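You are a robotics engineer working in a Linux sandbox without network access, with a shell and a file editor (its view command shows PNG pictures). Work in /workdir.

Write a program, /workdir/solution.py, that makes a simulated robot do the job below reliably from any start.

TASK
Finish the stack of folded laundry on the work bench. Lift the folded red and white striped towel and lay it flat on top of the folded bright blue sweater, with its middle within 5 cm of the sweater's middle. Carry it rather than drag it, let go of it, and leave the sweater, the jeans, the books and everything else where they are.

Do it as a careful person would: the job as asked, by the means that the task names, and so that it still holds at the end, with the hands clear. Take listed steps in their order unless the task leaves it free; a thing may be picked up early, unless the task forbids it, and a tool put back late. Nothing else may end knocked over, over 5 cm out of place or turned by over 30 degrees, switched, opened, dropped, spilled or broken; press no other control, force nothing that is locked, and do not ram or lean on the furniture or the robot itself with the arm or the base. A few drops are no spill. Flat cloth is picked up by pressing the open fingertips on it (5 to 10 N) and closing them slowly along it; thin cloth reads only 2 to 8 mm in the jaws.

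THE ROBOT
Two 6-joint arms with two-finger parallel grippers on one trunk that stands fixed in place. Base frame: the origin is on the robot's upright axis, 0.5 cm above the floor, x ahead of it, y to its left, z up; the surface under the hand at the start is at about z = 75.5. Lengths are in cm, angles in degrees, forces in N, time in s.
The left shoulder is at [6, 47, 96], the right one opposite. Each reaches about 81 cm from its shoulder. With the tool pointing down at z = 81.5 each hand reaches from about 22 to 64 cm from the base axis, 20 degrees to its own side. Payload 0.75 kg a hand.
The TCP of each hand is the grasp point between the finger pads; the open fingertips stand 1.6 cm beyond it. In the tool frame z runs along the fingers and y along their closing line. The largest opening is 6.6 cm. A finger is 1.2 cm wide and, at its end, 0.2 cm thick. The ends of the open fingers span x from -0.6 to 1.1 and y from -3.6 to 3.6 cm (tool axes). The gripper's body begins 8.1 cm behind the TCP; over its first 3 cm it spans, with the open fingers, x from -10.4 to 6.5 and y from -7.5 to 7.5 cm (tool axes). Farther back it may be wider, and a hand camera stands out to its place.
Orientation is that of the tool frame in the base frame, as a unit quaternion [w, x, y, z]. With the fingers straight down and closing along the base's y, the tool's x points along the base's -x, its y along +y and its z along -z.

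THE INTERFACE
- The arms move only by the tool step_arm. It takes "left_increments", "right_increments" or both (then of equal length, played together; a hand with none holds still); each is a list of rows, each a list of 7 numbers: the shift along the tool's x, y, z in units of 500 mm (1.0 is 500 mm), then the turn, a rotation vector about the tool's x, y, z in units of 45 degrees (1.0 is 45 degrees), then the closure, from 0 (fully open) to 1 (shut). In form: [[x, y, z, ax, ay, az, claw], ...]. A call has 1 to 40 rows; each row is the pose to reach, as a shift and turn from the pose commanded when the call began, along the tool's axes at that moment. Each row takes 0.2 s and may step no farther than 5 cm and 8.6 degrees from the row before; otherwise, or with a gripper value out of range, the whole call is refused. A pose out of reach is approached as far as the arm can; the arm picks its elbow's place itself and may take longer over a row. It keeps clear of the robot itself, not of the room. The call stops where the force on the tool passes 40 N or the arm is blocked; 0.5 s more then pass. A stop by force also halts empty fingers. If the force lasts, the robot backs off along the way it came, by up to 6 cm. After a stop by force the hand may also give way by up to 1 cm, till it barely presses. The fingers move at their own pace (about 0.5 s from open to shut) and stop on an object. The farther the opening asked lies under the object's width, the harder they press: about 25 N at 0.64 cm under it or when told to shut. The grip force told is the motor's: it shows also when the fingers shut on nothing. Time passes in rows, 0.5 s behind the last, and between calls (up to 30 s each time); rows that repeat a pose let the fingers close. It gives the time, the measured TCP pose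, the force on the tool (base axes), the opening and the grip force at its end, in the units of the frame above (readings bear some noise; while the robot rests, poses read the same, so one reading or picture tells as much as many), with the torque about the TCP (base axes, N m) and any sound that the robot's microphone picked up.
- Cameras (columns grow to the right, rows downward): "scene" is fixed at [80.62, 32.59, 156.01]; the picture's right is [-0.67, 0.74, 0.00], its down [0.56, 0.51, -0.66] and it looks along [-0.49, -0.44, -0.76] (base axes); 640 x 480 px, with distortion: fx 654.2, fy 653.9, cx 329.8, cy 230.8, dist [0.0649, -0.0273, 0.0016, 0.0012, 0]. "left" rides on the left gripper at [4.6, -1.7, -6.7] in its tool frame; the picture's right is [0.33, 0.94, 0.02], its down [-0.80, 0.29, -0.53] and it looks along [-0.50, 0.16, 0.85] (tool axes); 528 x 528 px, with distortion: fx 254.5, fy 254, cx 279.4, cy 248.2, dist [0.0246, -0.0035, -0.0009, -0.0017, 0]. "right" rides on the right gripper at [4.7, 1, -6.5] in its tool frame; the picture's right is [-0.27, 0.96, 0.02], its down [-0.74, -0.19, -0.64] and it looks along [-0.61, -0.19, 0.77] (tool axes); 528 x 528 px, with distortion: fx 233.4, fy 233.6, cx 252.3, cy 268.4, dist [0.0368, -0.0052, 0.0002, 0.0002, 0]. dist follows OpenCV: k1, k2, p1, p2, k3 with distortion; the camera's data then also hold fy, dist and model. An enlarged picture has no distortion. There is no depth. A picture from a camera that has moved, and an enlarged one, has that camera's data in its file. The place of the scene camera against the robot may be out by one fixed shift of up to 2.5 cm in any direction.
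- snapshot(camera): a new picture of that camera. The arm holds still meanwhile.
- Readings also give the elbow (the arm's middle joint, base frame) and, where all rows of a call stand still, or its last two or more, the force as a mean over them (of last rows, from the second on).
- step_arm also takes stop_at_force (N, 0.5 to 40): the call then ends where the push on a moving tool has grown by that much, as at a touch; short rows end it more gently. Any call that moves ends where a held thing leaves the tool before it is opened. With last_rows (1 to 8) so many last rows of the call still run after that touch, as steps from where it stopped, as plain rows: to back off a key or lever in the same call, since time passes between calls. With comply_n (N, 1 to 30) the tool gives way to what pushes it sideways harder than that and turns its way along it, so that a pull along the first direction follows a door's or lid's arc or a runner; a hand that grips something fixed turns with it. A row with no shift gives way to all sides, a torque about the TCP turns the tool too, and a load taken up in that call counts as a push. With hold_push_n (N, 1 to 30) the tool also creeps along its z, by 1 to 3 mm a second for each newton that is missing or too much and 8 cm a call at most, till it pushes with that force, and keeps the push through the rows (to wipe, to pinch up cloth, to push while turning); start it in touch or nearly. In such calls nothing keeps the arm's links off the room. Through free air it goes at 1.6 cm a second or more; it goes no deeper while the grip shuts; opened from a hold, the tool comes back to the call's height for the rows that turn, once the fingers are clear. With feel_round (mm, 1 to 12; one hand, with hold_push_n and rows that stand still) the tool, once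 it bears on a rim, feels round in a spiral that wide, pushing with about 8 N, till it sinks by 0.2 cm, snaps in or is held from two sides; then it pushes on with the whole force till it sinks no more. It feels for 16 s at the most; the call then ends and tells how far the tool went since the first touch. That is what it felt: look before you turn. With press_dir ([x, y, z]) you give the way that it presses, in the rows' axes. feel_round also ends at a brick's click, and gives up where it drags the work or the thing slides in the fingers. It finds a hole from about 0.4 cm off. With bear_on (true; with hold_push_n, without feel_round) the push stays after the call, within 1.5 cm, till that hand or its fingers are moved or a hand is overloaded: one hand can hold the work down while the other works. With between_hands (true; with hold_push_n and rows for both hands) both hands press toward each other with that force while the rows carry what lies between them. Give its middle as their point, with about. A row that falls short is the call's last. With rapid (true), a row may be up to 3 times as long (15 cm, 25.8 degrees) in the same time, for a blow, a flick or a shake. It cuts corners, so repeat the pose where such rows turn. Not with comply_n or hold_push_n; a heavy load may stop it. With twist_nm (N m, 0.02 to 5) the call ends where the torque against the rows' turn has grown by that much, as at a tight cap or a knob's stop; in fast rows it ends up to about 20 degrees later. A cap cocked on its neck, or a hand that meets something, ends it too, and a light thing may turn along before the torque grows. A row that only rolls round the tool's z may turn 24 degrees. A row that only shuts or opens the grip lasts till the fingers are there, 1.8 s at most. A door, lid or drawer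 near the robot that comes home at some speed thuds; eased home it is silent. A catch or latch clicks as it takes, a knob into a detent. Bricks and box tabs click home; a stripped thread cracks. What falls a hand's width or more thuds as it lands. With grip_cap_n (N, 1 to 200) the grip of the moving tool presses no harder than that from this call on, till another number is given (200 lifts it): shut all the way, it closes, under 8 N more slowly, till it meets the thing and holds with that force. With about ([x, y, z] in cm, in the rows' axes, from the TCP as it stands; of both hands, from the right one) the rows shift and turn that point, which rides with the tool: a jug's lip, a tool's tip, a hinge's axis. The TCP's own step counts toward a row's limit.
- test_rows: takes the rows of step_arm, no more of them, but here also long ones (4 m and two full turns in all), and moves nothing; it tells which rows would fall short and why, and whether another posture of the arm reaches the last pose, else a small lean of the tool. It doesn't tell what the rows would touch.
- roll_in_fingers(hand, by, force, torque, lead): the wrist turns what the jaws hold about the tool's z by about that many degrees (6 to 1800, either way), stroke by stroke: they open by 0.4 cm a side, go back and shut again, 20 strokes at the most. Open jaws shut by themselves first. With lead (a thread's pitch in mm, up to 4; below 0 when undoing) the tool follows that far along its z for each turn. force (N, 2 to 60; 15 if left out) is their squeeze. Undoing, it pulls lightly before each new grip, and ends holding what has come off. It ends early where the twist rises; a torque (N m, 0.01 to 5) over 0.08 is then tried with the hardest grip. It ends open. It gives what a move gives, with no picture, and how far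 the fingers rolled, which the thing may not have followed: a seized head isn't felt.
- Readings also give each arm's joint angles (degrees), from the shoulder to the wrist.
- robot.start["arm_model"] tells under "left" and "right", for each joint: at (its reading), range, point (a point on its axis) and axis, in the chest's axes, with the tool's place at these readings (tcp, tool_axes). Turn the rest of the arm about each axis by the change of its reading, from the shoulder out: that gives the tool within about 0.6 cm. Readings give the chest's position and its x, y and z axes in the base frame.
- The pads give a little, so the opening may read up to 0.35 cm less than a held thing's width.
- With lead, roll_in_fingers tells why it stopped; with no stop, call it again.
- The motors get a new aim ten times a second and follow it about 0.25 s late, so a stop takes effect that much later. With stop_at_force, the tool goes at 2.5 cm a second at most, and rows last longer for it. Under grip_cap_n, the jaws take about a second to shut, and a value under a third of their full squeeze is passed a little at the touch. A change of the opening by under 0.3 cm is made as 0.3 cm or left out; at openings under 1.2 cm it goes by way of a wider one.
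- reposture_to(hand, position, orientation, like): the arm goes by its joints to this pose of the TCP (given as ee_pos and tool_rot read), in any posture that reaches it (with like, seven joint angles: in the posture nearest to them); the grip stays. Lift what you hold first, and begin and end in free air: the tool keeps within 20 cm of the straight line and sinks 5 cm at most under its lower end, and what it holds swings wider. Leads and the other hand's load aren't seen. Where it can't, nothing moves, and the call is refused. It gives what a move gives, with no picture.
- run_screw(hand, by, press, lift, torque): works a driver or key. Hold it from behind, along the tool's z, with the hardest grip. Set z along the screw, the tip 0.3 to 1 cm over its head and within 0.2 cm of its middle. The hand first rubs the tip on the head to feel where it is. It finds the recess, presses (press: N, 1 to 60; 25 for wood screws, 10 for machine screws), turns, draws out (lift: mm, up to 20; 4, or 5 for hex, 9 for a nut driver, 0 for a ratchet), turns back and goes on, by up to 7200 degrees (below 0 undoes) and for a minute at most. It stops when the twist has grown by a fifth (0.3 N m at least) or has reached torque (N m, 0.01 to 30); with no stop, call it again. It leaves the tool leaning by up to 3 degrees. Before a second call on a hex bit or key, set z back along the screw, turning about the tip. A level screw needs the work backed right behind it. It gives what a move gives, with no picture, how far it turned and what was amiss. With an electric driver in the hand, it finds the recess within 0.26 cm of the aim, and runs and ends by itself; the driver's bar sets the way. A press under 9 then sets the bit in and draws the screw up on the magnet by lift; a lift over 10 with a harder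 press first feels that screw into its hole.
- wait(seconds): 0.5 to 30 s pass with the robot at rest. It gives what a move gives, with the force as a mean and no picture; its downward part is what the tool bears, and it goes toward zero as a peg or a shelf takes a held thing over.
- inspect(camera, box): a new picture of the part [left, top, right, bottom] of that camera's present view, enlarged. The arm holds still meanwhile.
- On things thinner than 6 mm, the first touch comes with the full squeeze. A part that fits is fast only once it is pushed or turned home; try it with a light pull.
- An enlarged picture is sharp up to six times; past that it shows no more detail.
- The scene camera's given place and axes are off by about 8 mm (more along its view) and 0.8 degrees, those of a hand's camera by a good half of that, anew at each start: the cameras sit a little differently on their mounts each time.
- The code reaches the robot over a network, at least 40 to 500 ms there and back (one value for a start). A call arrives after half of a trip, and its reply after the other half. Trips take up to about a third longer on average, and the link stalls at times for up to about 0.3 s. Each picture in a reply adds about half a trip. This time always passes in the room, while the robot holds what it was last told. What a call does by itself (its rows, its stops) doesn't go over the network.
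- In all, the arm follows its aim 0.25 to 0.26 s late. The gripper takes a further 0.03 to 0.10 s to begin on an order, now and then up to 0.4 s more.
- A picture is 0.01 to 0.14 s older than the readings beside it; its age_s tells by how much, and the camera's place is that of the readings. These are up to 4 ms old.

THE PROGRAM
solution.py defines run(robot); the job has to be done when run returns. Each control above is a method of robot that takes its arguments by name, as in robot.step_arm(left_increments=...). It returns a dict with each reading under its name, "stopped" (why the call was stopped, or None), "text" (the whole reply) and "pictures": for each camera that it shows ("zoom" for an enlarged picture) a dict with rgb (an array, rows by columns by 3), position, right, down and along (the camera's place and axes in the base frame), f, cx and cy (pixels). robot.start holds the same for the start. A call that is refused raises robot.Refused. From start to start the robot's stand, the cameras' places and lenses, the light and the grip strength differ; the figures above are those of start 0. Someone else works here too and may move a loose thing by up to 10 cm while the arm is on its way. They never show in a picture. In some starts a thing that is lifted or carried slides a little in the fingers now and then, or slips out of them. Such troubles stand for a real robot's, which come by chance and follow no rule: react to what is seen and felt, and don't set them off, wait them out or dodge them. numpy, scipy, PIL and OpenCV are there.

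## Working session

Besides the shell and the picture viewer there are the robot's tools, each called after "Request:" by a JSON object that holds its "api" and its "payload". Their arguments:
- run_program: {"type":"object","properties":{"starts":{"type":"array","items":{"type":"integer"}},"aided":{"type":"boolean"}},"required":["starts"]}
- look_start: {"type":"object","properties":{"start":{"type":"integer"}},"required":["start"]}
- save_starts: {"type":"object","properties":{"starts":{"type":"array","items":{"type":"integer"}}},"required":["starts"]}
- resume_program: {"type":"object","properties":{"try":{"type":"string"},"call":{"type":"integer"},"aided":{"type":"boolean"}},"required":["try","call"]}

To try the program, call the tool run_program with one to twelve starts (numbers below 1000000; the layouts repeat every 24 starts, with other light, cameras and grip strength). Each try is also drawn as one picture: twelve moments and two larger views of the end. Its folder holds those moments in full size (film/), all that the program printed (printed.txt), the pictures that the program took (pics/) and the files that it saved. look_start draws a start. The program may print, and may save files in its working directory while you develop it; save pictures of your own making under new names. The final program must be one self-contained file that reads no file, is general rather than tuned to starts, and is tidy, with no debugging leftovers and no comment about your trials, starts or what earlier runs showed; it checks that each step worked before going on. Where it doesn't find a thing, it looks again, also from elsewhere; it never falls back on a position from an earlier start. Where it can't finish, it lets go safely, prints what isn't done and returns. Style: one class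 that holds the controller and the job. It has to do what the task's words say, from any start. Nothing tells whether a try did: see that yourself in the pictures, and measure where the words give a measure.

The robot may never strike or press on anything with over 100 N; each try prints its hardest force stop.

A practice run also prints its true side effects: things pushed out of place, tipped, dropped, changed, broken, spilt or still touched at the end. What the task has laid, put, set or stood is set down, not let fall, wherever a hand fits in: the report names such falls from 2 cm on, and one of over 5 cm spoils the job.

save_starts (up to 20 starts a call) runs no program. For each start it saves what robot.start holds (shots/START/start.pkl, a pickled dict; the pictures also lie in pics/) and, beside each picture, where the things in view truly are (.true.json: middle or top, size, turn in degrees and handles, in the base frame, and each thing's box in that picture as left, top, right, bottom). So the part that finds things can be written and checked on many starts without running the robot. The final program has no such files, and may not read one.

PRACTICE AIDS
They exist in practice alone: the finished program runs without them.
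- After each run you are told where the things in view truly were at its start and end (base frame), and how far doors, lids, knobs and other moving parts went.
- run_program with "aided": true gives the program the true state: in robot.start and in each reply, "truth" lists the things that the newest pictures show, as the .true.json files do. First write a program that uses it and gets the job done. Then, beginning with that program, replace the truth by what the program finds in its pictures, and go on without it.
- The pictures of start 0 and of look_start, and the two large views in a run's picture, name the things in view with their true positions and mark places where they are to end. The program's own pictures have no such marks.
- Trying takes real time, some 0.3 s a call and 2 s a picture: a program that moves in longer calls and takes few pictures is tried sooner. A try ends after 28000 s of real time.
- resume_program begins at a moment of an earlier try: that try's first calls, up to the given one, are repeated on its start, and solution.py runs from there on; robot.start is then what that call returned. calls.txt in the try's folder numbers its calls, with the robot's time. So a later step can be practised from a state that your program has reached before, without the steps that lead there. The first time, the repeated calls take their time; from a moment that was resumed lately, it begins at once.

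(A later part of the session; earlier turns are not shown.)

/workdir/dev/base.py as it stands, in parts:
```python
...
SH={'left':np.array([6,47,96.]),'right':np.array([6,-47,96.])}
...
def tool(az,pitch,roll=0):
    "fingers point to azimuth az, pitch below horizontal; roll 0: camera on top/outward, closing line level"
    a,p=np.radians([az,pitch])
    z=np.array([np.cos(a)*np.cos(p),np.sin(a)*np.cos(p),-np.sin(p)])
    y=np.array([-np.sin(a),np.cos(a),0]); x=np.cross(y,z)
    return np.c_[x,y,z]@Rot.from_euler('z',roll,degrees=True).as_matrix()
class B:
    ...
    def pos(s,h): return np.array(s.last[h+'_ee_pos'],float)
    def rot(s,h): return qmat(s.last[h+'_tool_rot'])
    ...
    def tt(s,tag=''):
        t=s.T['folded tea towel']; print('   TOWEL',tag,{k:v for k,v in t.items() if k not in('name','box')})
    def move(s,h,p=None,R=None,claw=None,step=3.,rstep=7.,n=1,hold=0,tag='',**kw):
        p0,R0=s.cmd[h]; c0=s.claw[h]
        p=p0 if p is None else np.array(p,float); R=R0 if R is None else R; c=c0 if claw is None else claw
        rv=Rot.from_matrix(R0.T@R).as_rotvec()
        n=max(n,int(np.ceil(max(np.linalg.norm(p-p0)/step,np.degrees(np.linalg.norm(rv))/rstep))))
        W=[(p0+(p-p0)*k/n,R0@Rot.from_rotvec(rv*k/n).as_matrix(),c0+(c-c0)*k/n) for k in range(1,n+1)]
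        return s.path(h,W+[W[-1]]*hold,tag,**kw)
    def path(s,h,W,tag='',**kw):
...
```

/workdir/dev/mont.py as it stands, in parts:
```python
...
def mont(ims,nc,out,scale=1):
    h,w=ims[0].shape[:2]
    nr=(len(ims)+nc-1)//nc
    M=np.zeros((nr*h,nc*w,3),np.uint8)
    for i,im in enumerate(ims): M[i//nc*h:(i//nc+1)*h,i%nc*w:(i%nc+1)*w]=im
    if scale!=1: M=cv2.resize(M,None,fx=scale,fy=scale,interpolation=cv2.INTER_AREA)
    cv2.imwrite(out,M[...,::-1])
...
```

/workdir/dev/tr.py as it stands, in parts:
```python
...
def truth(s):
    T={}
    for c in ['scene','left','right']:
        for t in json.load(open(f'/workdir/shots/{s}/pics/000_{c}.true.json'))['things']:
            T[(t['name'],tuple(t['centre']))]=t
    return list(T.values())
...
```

View /workdir/dev/v.png

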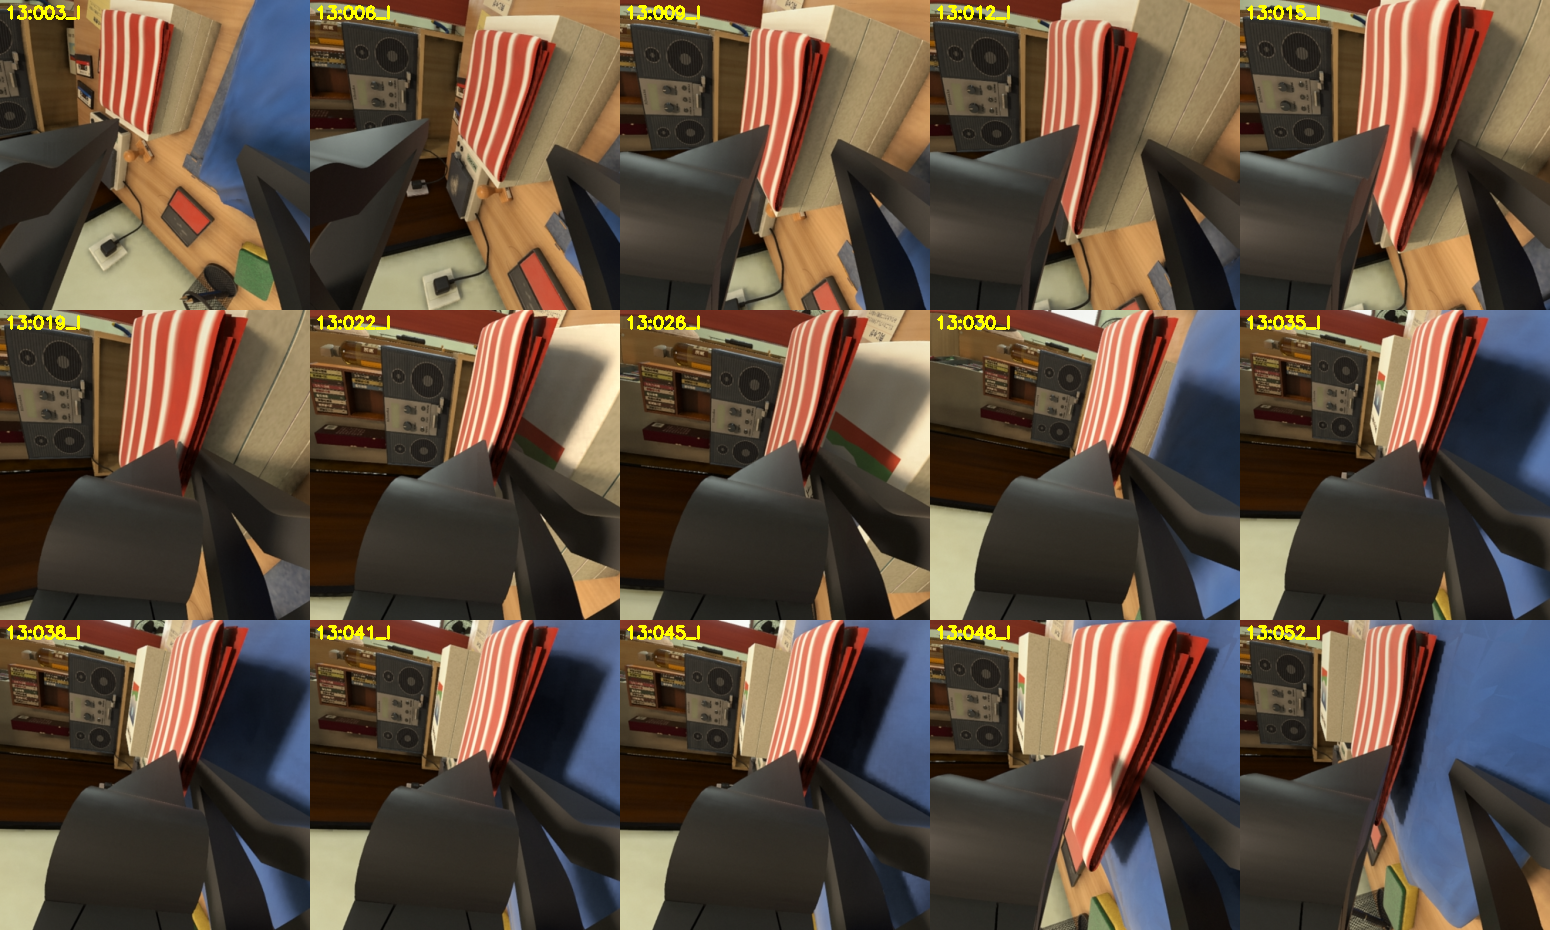

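```bash
cd /workdir; python - <<'E'
import cv2,numpy as np
d='runs/006_start13/pics/'
a=[cv2.resize(cv2.rotate(cv2.imread(d+f),cv2.ROTATE_180)[100:400,60:528],None,fx=1.6,fy=1.6,interpolation=cv2.INTER_CUBIC) for f in ['016_right.png','046_right.png','049_right.png','053_right.png']]
cv2.imwrite('dev/v.png',np.vstack([np.hstack(a[:2]),np.hstack(a[2:])]))
E
cat runs/006_start13/calls.txt | tail -14 | tr '\n' ';'
```

```text
34 39.5 s step_arm;35 39.8 s snapshot;36 40.2 s snapshot;37 41.5 s step_arm;38 41.8 s snapshot;39 42.2 s snapshot;40 44.4 s step_arm;41 44.6 s snapshot;42 45.0 s snapshot;43 47.5 s step_arm;44 47.8 s snapshot;45 48.3 s snapshot;46 50.0 s step_arm;47 50.3 s snapshot;
```

View /workdir/dev/v.png

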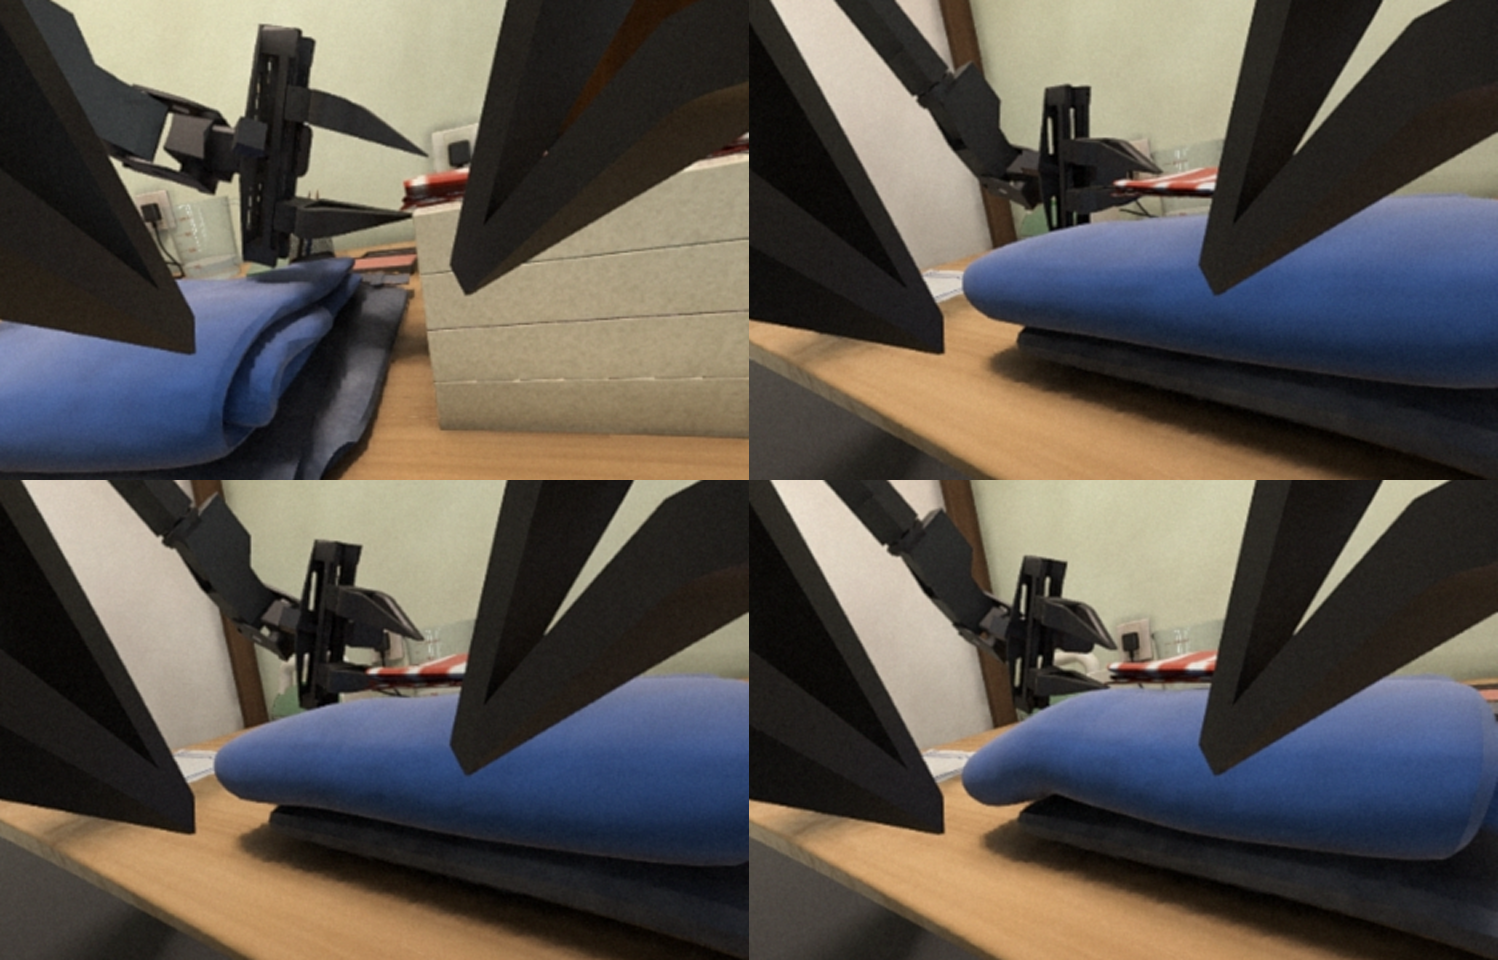

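```bash
cd /workdir; cat > dev/cam.py <<'E'
import pickle,json,sys,numpy as np,cv2,itertools
sys.path.insert(0,'/workdir/dev')
from base import *
from scipy.optimize import least_squares
def KR(c):
    R=np.array([c['right'],c['down'],c['along']],float); U,_,V=np.linalg.svd(R)
    return np.array([[c['f'],0,c['cx']],[0,c.get('fy',c['f']),c['cy']],[0,0,1.]]),np.array(c.get('dist',np.zeros(5)),float),U@V,np.array(c['position'],float)
def proj(c,P,d=np.zeros(6)):
    K,D,R,p=KR(c); R=R@Rot.from_rotvec(d[3:]).as_matrix().T
    X=(np.array(P,float).reshape(-1,3)-p-d[:3])@R.T
    return cv2.projectPoints(X,np.zeros(3),np.zeros(3),K,D)[0][:,0]
def corners(t):
    R=Rot.from_euler('z',t.get('yaw',0),degrees=True).as_matrix()
    return np.array(t['centre'])+(np.array(list(itertools.product([-.5,.5],repeat=3)))*t['size'])@R.T
def draw(im,c,t,col,d=np.zeros(6)):
    C=corners(t)
    for i in range(8):
        for k in (1,2,4):
            if not i&k:
                u=proj(c,np.linspace(C[i],C[i|k],8),d)
                cv2.polylines(im,[np.clip(u*16,-1e6,1e6).astype(np.int32)],False,col,1,cv2.LINE_AA,4)
def fitpose(c,things):
    H,W=c['rgb'].shape[:2]
    ts=[t for t in things if 'size' in t and 'centre' in t and 'box' in t and 'yaw' in t and not t.get('tilt') and ((corners(t)-c['position'])@c['along']).min()>3]
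    def res(d):
        r=[]
        for t in ts:
            u=proj(c,corners(t),d); b=np.array(t['box'])
            ok=(b>0)&(b<np.array([W,H,W,H]))
            r+=list((np.r_[u.min(0),u.max(0)]-b)[ok])
        return np.r_[r,d[:3]/1.5,d[3:]/.1]
    x=np.zeros(6)
    for fs in (10,3,1): x=least_squares(res,x,loss='cauchy',f_scale=fs).x
    r=res(x)[:-6]
    return x,int((abs(r)<2).sum()),len(r)
if __name__=='__main__':
    from mont import mont
    from tr import truth
    ims=[]
    for s in range(0,14):
        d=pickle.load(open(f'shots/{s}/start.pkl','rb'))
        for h in ['scene','left','right']:
            c=d['pictures'][h]; T=json.load(open(f'shots/{s}/pics/000_{h}.true.json'))['things']
            x,n,m=fitpose(c,T)
            if n>9: print(s,h,x[:3],np.degrees(x[3:]),n,m)
    T=truth(13)
    for f in ['000','003','006','009','012','015']:
        c=json.load(open(f'runs/006_start13/pics/{f}_left.json')); im=cv2.imread(f'runs/006_start13/pics/{f}_left.png')[...,::-1].copy()
        for t in T:
            if t['name'] in('book','folded tea towel') or (f=='000' and 'sweater' in t['name']): draw(im,c,t,(0,255,0))
        ims.append(im)
    mont(ims,3,'dev/v.png',.9)
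E
python dev/cam.py
```

```text
0 scene [ 1.25 -1.93  1.49] [-0.9   0.12  0.39] 25 42
0 right [-0.23 -0.08  0.46] [ 2.4   2.94 -2.75] 21 42
1 scene [-1.8   0.12  1.81] [ 0.98 -0.7   0.36] 14 31
1 left [-2.77 -5.07  0.19] [10.9  -5.05  3.08] 10 23
3 scene [-2.27 -1.94 -2.94] [ 3.25  1.4  -5.17] 16 26
3 left [-5.05 -1.07  0.19] [ 0.22 -4.31  2.03] 10 24
3 right [-1.03 -0.37  1.25] [ 2.19 -1.65 -3.78] 16 36
4 scene [ 0.87 -3.75 -2.01] [ 2.05  4.45 -5.64] 14 30
4 right [ 0.39 -0.15  0.4 ] [-0.1  -2.   -3.55] 19 36
5 scene [1.66 0.27 3.52] [ 1.44 -0.02  0.31] 19 38
5 right [ 0.29 -4.43  6.02] [10.52  7.51  1.39] 10 37
6 scene [-0.04 -5.43 -1.13] [ 3.29 -0.24 -0.98] 18 34
6 left [-4.21 15.   -0.42] [-26.54   9.22  14.03] 11 24
6 right [-0.49 -1.48  0.66] [1.49 0.87 1.88] 20 39
7 scene [ 1.11 -2.12  6.59] [3.19 0.89 0.51] 18 31
8 scene [-0.36 -6.9  -2.26] [ 2.19 -1.32  1.34] 18 31
9 scene [ 0.87 -5.08 -1.95] [ 1.59  1.04 -0.03] 17 38
9 left [-4.89  1.67 -0.86] [-0.75 -3.64  2.97] 11 23
9 right [-1.4  -1.19  1.97] [ 2.5   0.04 -0.68] 17 43
10 scene [18.89 11.14 -1.25] [-2.67  7.85 -2.42] 11 26
11 scene [ 0.5  -1.16  3.62] [2.52 1.44 0.75] 14 34
11 right [-1.45 -2.08  3.73] [ 3.    0.94 -0.33] 15 34
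13 scene [-4.46  2.14  0.54] [ 0.37 -4.49  0.59] 20 40
13 right [-1.37 -0.09  0.08] [ 1.71 -3.37  0.8 ] 25 41
```

View /workdir/dev/v.png

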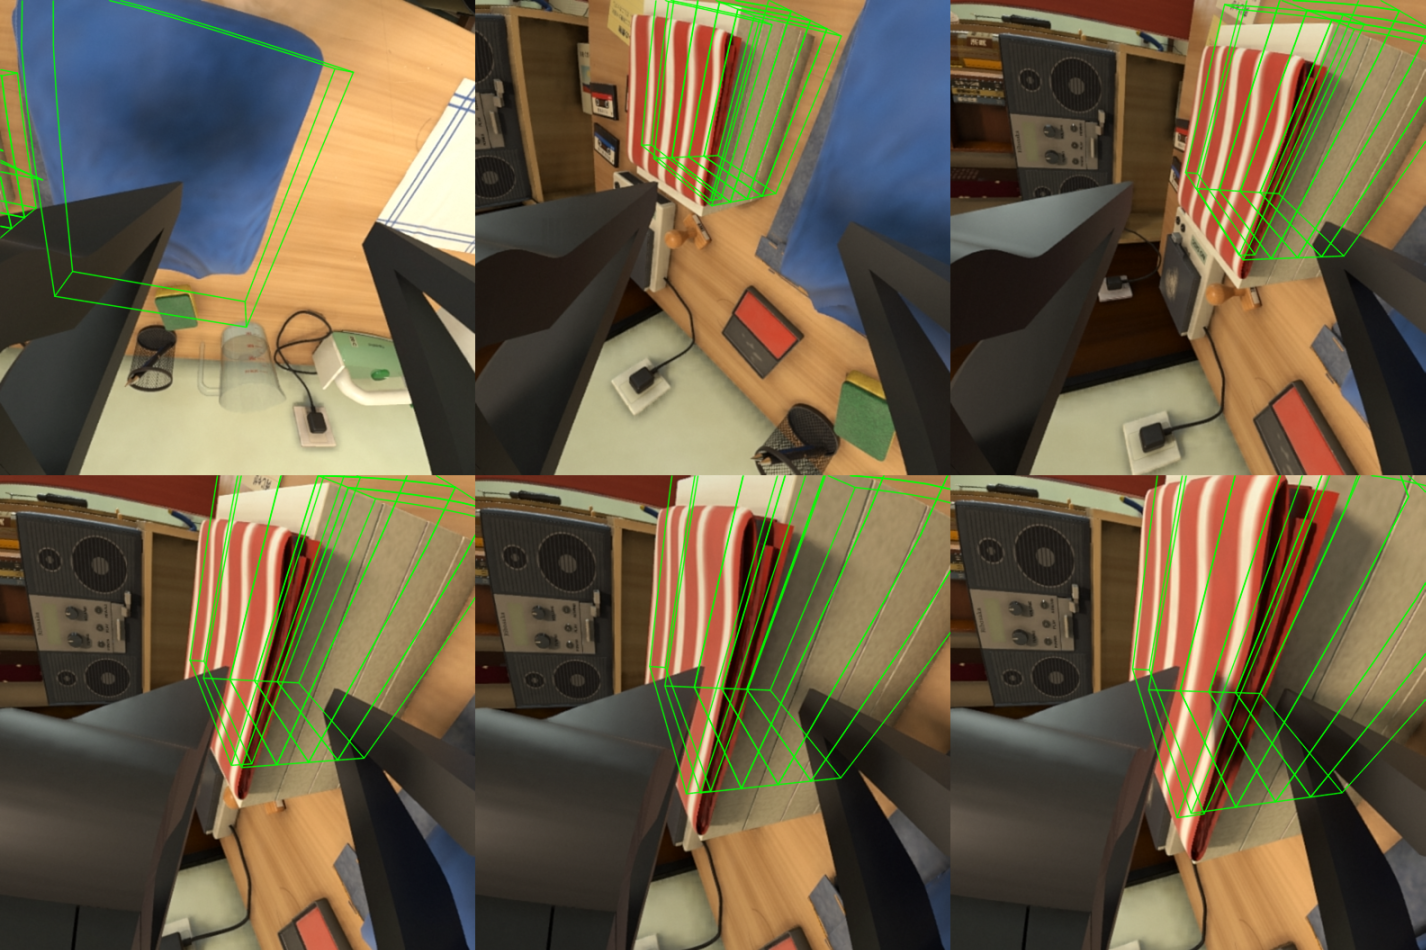

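```bash
cd /workdir; cat > dev/e3.py <<'E'
import pickle,builtins
_log=open('log.txt','w')
def print(*a,**k): builtins.print(*a,file=_log,flush=True)
L1,L2,AL=30.585,30.,np.radians(11.22)
def ik(h,p,R):
    w=p-20*R[:,2]-SH[h]; c=(w@w-L1*L1-L2*L2)/(2*L1*L2)
    if abs(c)>1: return None
    be=np.arccos(c); a=np.arctan2(w[1],w[0])
    q2=np.arctan2(np.hypot(*w[:2]),w[2])-np.arctan2(L2*np.sin(be),L1+L2*np.cos(be))-AL; q4=be+AL
    M=Rot.from_euler('ZY',[a,q2+q4]).as_matrix().T@R
    return np.degrees([a,q2,q4,np.arctan2(M[1,2],M[0,2]),np.arccos(np.clip(M[2,2],-1,1)),np.arctan2(M[2,1],-M[2,0])])
def fk(h,q):
    a,q2,q4,q5,q6,q7=np.radians(q)
    U=Rot.from_euler('ZY',[a,q2]).as_matrix(); F=Rot.from_euler('ZY',[a,q2+q4]).as_matrix(); R=F@Rot.from_euler('ZYZ',[q5,q6,q7]).as_matrix()
    return SH[h]+U@[5.95,0,30]+30*F[:,2]+20*R[:,2],R
def dirv(a): return np.array([np.cos(np.radians(a)),np.sin(np.radians(a)),0])
def inside(t,P):
    d=P-np.array(t['centre']); return np.minimum(t['size'][0]/2-abs(d@dirv(t['yaw'])),t['size'][1]/2-abs(d@dirv(t['yaw']+90)))
class C(B):
    def upd(s,o):
        for t in (o.get('truth') or []):
            if t['name']=='book' and (t['size'][0]<17): continue
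            p=s.T.get(t['name'])
            if p and 'centre' in t and t['name'] in ('book','folded tea towel','folded sweater','folded jeans') and np.linalg.norm(np.subtract(p['centre'],t['centre'])[:2])>.5 and (not getattr(s,'held',0) or 'towel' not in t['name']): print('MOVED',o['t'],t['name'],p['centre'],p['yaw'],t['centre'],t['yaw'],t['tilt'])
            s.T[t['name']]=t
    def snap(s,c,tag=''):
        o=s.r.snapshot(camera=c); s.upd(o); s.rec.append(dict(tag=tag,cam=c,o=o,T=dict(s.T))); return o['pictures'][c]
    def jmove(s,h,p,R,tag=''):
        q0=ik(h,*s.cmd[h]); q1=ik(h,p,R)
        if q0 is None or q1 is None: return s.move(h,p,R,tag=tag)
        n=2
        while 1:
            W=[fk(h,q0+(q1-q0)*k/n) for k in range(n+1)]
            if all(np.linalg.norm(a[0]-b[0])<3.5 and np.degrees(Rot.from_matrix(a[1].T@b[1]).magnitude())<7.5 for a,b in zip(W,W[1:])): break
            n+=1
        return s.path(h,[(p,R,s.claw[h]) for p,R in W[1:]+W[-1:]],tag)
    def settle(s,h,p,R,tol=.2,tag='settle'):
        for i in range(4):
            e=p-s.pos(h)
            if np.linalg.norm(e)<tol: break
            s.move(h,s.cmd[h][0]+.8*e,R,n=2,tag=tag)
    def look(s,h,tgt,az,pitch,dist,tag):
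        best=None
        for da in range(-40,41,10):
          for dp in range(-25,16,5):
            for dd in range(0,16,3):
                R=tool(az+da,pitch+dp,-90); p=tgt-R@(np.array([5,-1.4,-6.8])+(dist+dd)*np.array([-.3,.12,.946]))
                q=ik(h,p,R)
                if q is None or q[2]<50 or q[2]>135 or q[1]>60 or not 15<q[4]<115: continue
                c=(da/20)**2+(dp/10)**2+(dd/6)**2
                if best is None or c<best[0]: best=(c,p,R)
        s.jmove(h,best[1],best[2],tag); s.snap(h,tag)
    def plan(s,h):
        T=s.T['folded tea towel']; Bk=s.T['book']; c=np.array(T['centre']); best=None; z0=T['foot_top_z'][0]
        ss=np.arange(-14,0,.1)
        for az in range(-180,180,5):
            d=dirv(az); n=dirv(az+90)
            for off in np.arange(-7,7.1,.5):
                P=c+off*n+ss[:,None]*d
                free=np.maximum(inside(Bk,P+.7*n),inside(Bk,P-.7*n))<-.15
                k=np.argmin(free)-1
                dep=np.minimum(inside(T,P[:k+1]+.6*n),inside(T,P[:k+1]-.6*n))
                k=np.argmax(np.minimum(dep,2.))
                if dep[k]<.3: continue
                for th in (22,15):
                    R=tool(az,th,-90); tip=np.r_[P[k][:2],z0-.45-dep[k]*np.tan(np.radians(th))]
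                    q=ik(h,tip-R@[0,3.3,1.6],R)
                    if q is None or q[1]>68 or q[3]>10 or q[4]>110: continue
                    sc=np.log(dep[k])-(off/7)**2-max(0,55-q[2])/40-max(0,25-q[4])/30-.3*(th<20)-.02*(ss[k]+14-np.argmax(dep>0)*.1)
                    if best is None or sc>best[0]: best=(sc,tip,az,th,off,dep[k],q)
        print('PLAN',best); return best
def run(robot):
    b=C(robot); b.rec=[]
    try: job(b)
    finally: pickle.dump(dict(start=robot.start,rec=b.rec),open('rec.pkl','wb'))
def job(b):
    h='left'; c=np.array(b.T['folded tea towel']['centre']); S=b.T['folded sweater']; sc=np.array(S['centre']); top=S['foot_top_z'][1]
    az0=np.degrees(np.arctan2(*(c-sc)[1::-1]))
    b.look(h,sc,az0+25,75,42,'over')
    b.look(h,c,az0+40,45,30,'A'); b.snap('scene','A')
    b.look(h,c-[0,0,3],az0-5,25,27,'B')
    for attempt in range(2):
        _,tip,az,th,off,dep,q=b.plan(h)
        R=tool(az,th,-90); d=dirv(az); g=tip-R@[0,3.3,1.6]
        b.jmove(h,g-9*d+[0,0,5],R,'pre1'); b.snap(h,'pre1')
        b.move(h,g-4*d+[0,0,.5],R,step=1,hold=1,tag='pre2'); b.settle(h,g-4*d,R); b.snap(h,'pre2')
        c1=np.array(b.T['folded tea towel']['centre'])
        if np.linalg.norm(c1-c)<.5: break
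        c=c1; b.move(h,g-10*d+[0,0,8]); b.look(h,c,az0+40,45,30,'A2'); b.look(h,c-[0,0,3],az0-5,25,27,'B2')
    b.move(h,b.cmd[h][0]+4*d,R,step=.5,hold=1,tag='in'); b.snap(h,'in'); b.tt()
    b.held=1
    b.move(h,claw=1,n=8,hold=2,tag='close'); b.snap(h,'close'); b.tt()
    p=np.r_[g[:2]-.5*d[:2],top+9.5]
    b.move(h,p,tool(az,10,-90),step=.7,rstep=2,tag='lift'); b.snap(h,'lift'); b.tt()
    if b.last[h+'_width']<.3: builtins.print('EMPTY'); return
    rel=b.rot(h).T@(np.array(b.T['folded tea towel']['centre'])-b.pos(h)); print('rel',rel)
    S=b.T['folded sweater']; sc=np.array(S['centre']); a1=S['yaw']; R=tool(a1,10,-90)
    p1=np.r_[(sc-R@rel)[:2],p[2]]
    b.move(h,(p+p1)/2,tool((az+a1)/2,10,-90),step=2,tag='carry'); b.snap(h,'carry1'); b.tt()
    b.move(h,p1,R,step=2,tag='carry'); b.snap(h,'carry2'); b.snap('scene','carry2'); b.tt()
    def at(th,hh,w):
        R_=tool(a1,th,-90); t=p1+R@[0,.6,1.6]; t[2]=top+hh
        return t-R_@[0,w/2,1.6],R_
    if b.last[h+'_width']<.3: builtins.print('LOST')
    else:
        b.move(h,*at(14,3.3,1.2),step=1,tag='lower'); b.snap(h,'lower'); b.tt()
        b.move(h,*at(22,3.0,3),claw=.55,n=5,tag='open')
        b.move(h,*at(36,1.3,4),claw=.4,n=6,tag='open'); b.snap(h,'open'); b.tt()
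        b.move(h,b.cmd[h][0]-5*dirv(a1)+[0,0,1.5],step=.8,tag='out'); b.snap(h,'out'); b.tt()
    b.move(h,b.cmd[h][0]-2*dirv(a1)+[0,0,8],claw=0,tag='up')
    b.look(h,sc,az0+25,75,42,'end'); b.snap('scene','end'); b.tt(); print(b.T['folded sweater'])
E
cat dev/base.py dev/e3.py > solution.py
```

```text
(no output)
```

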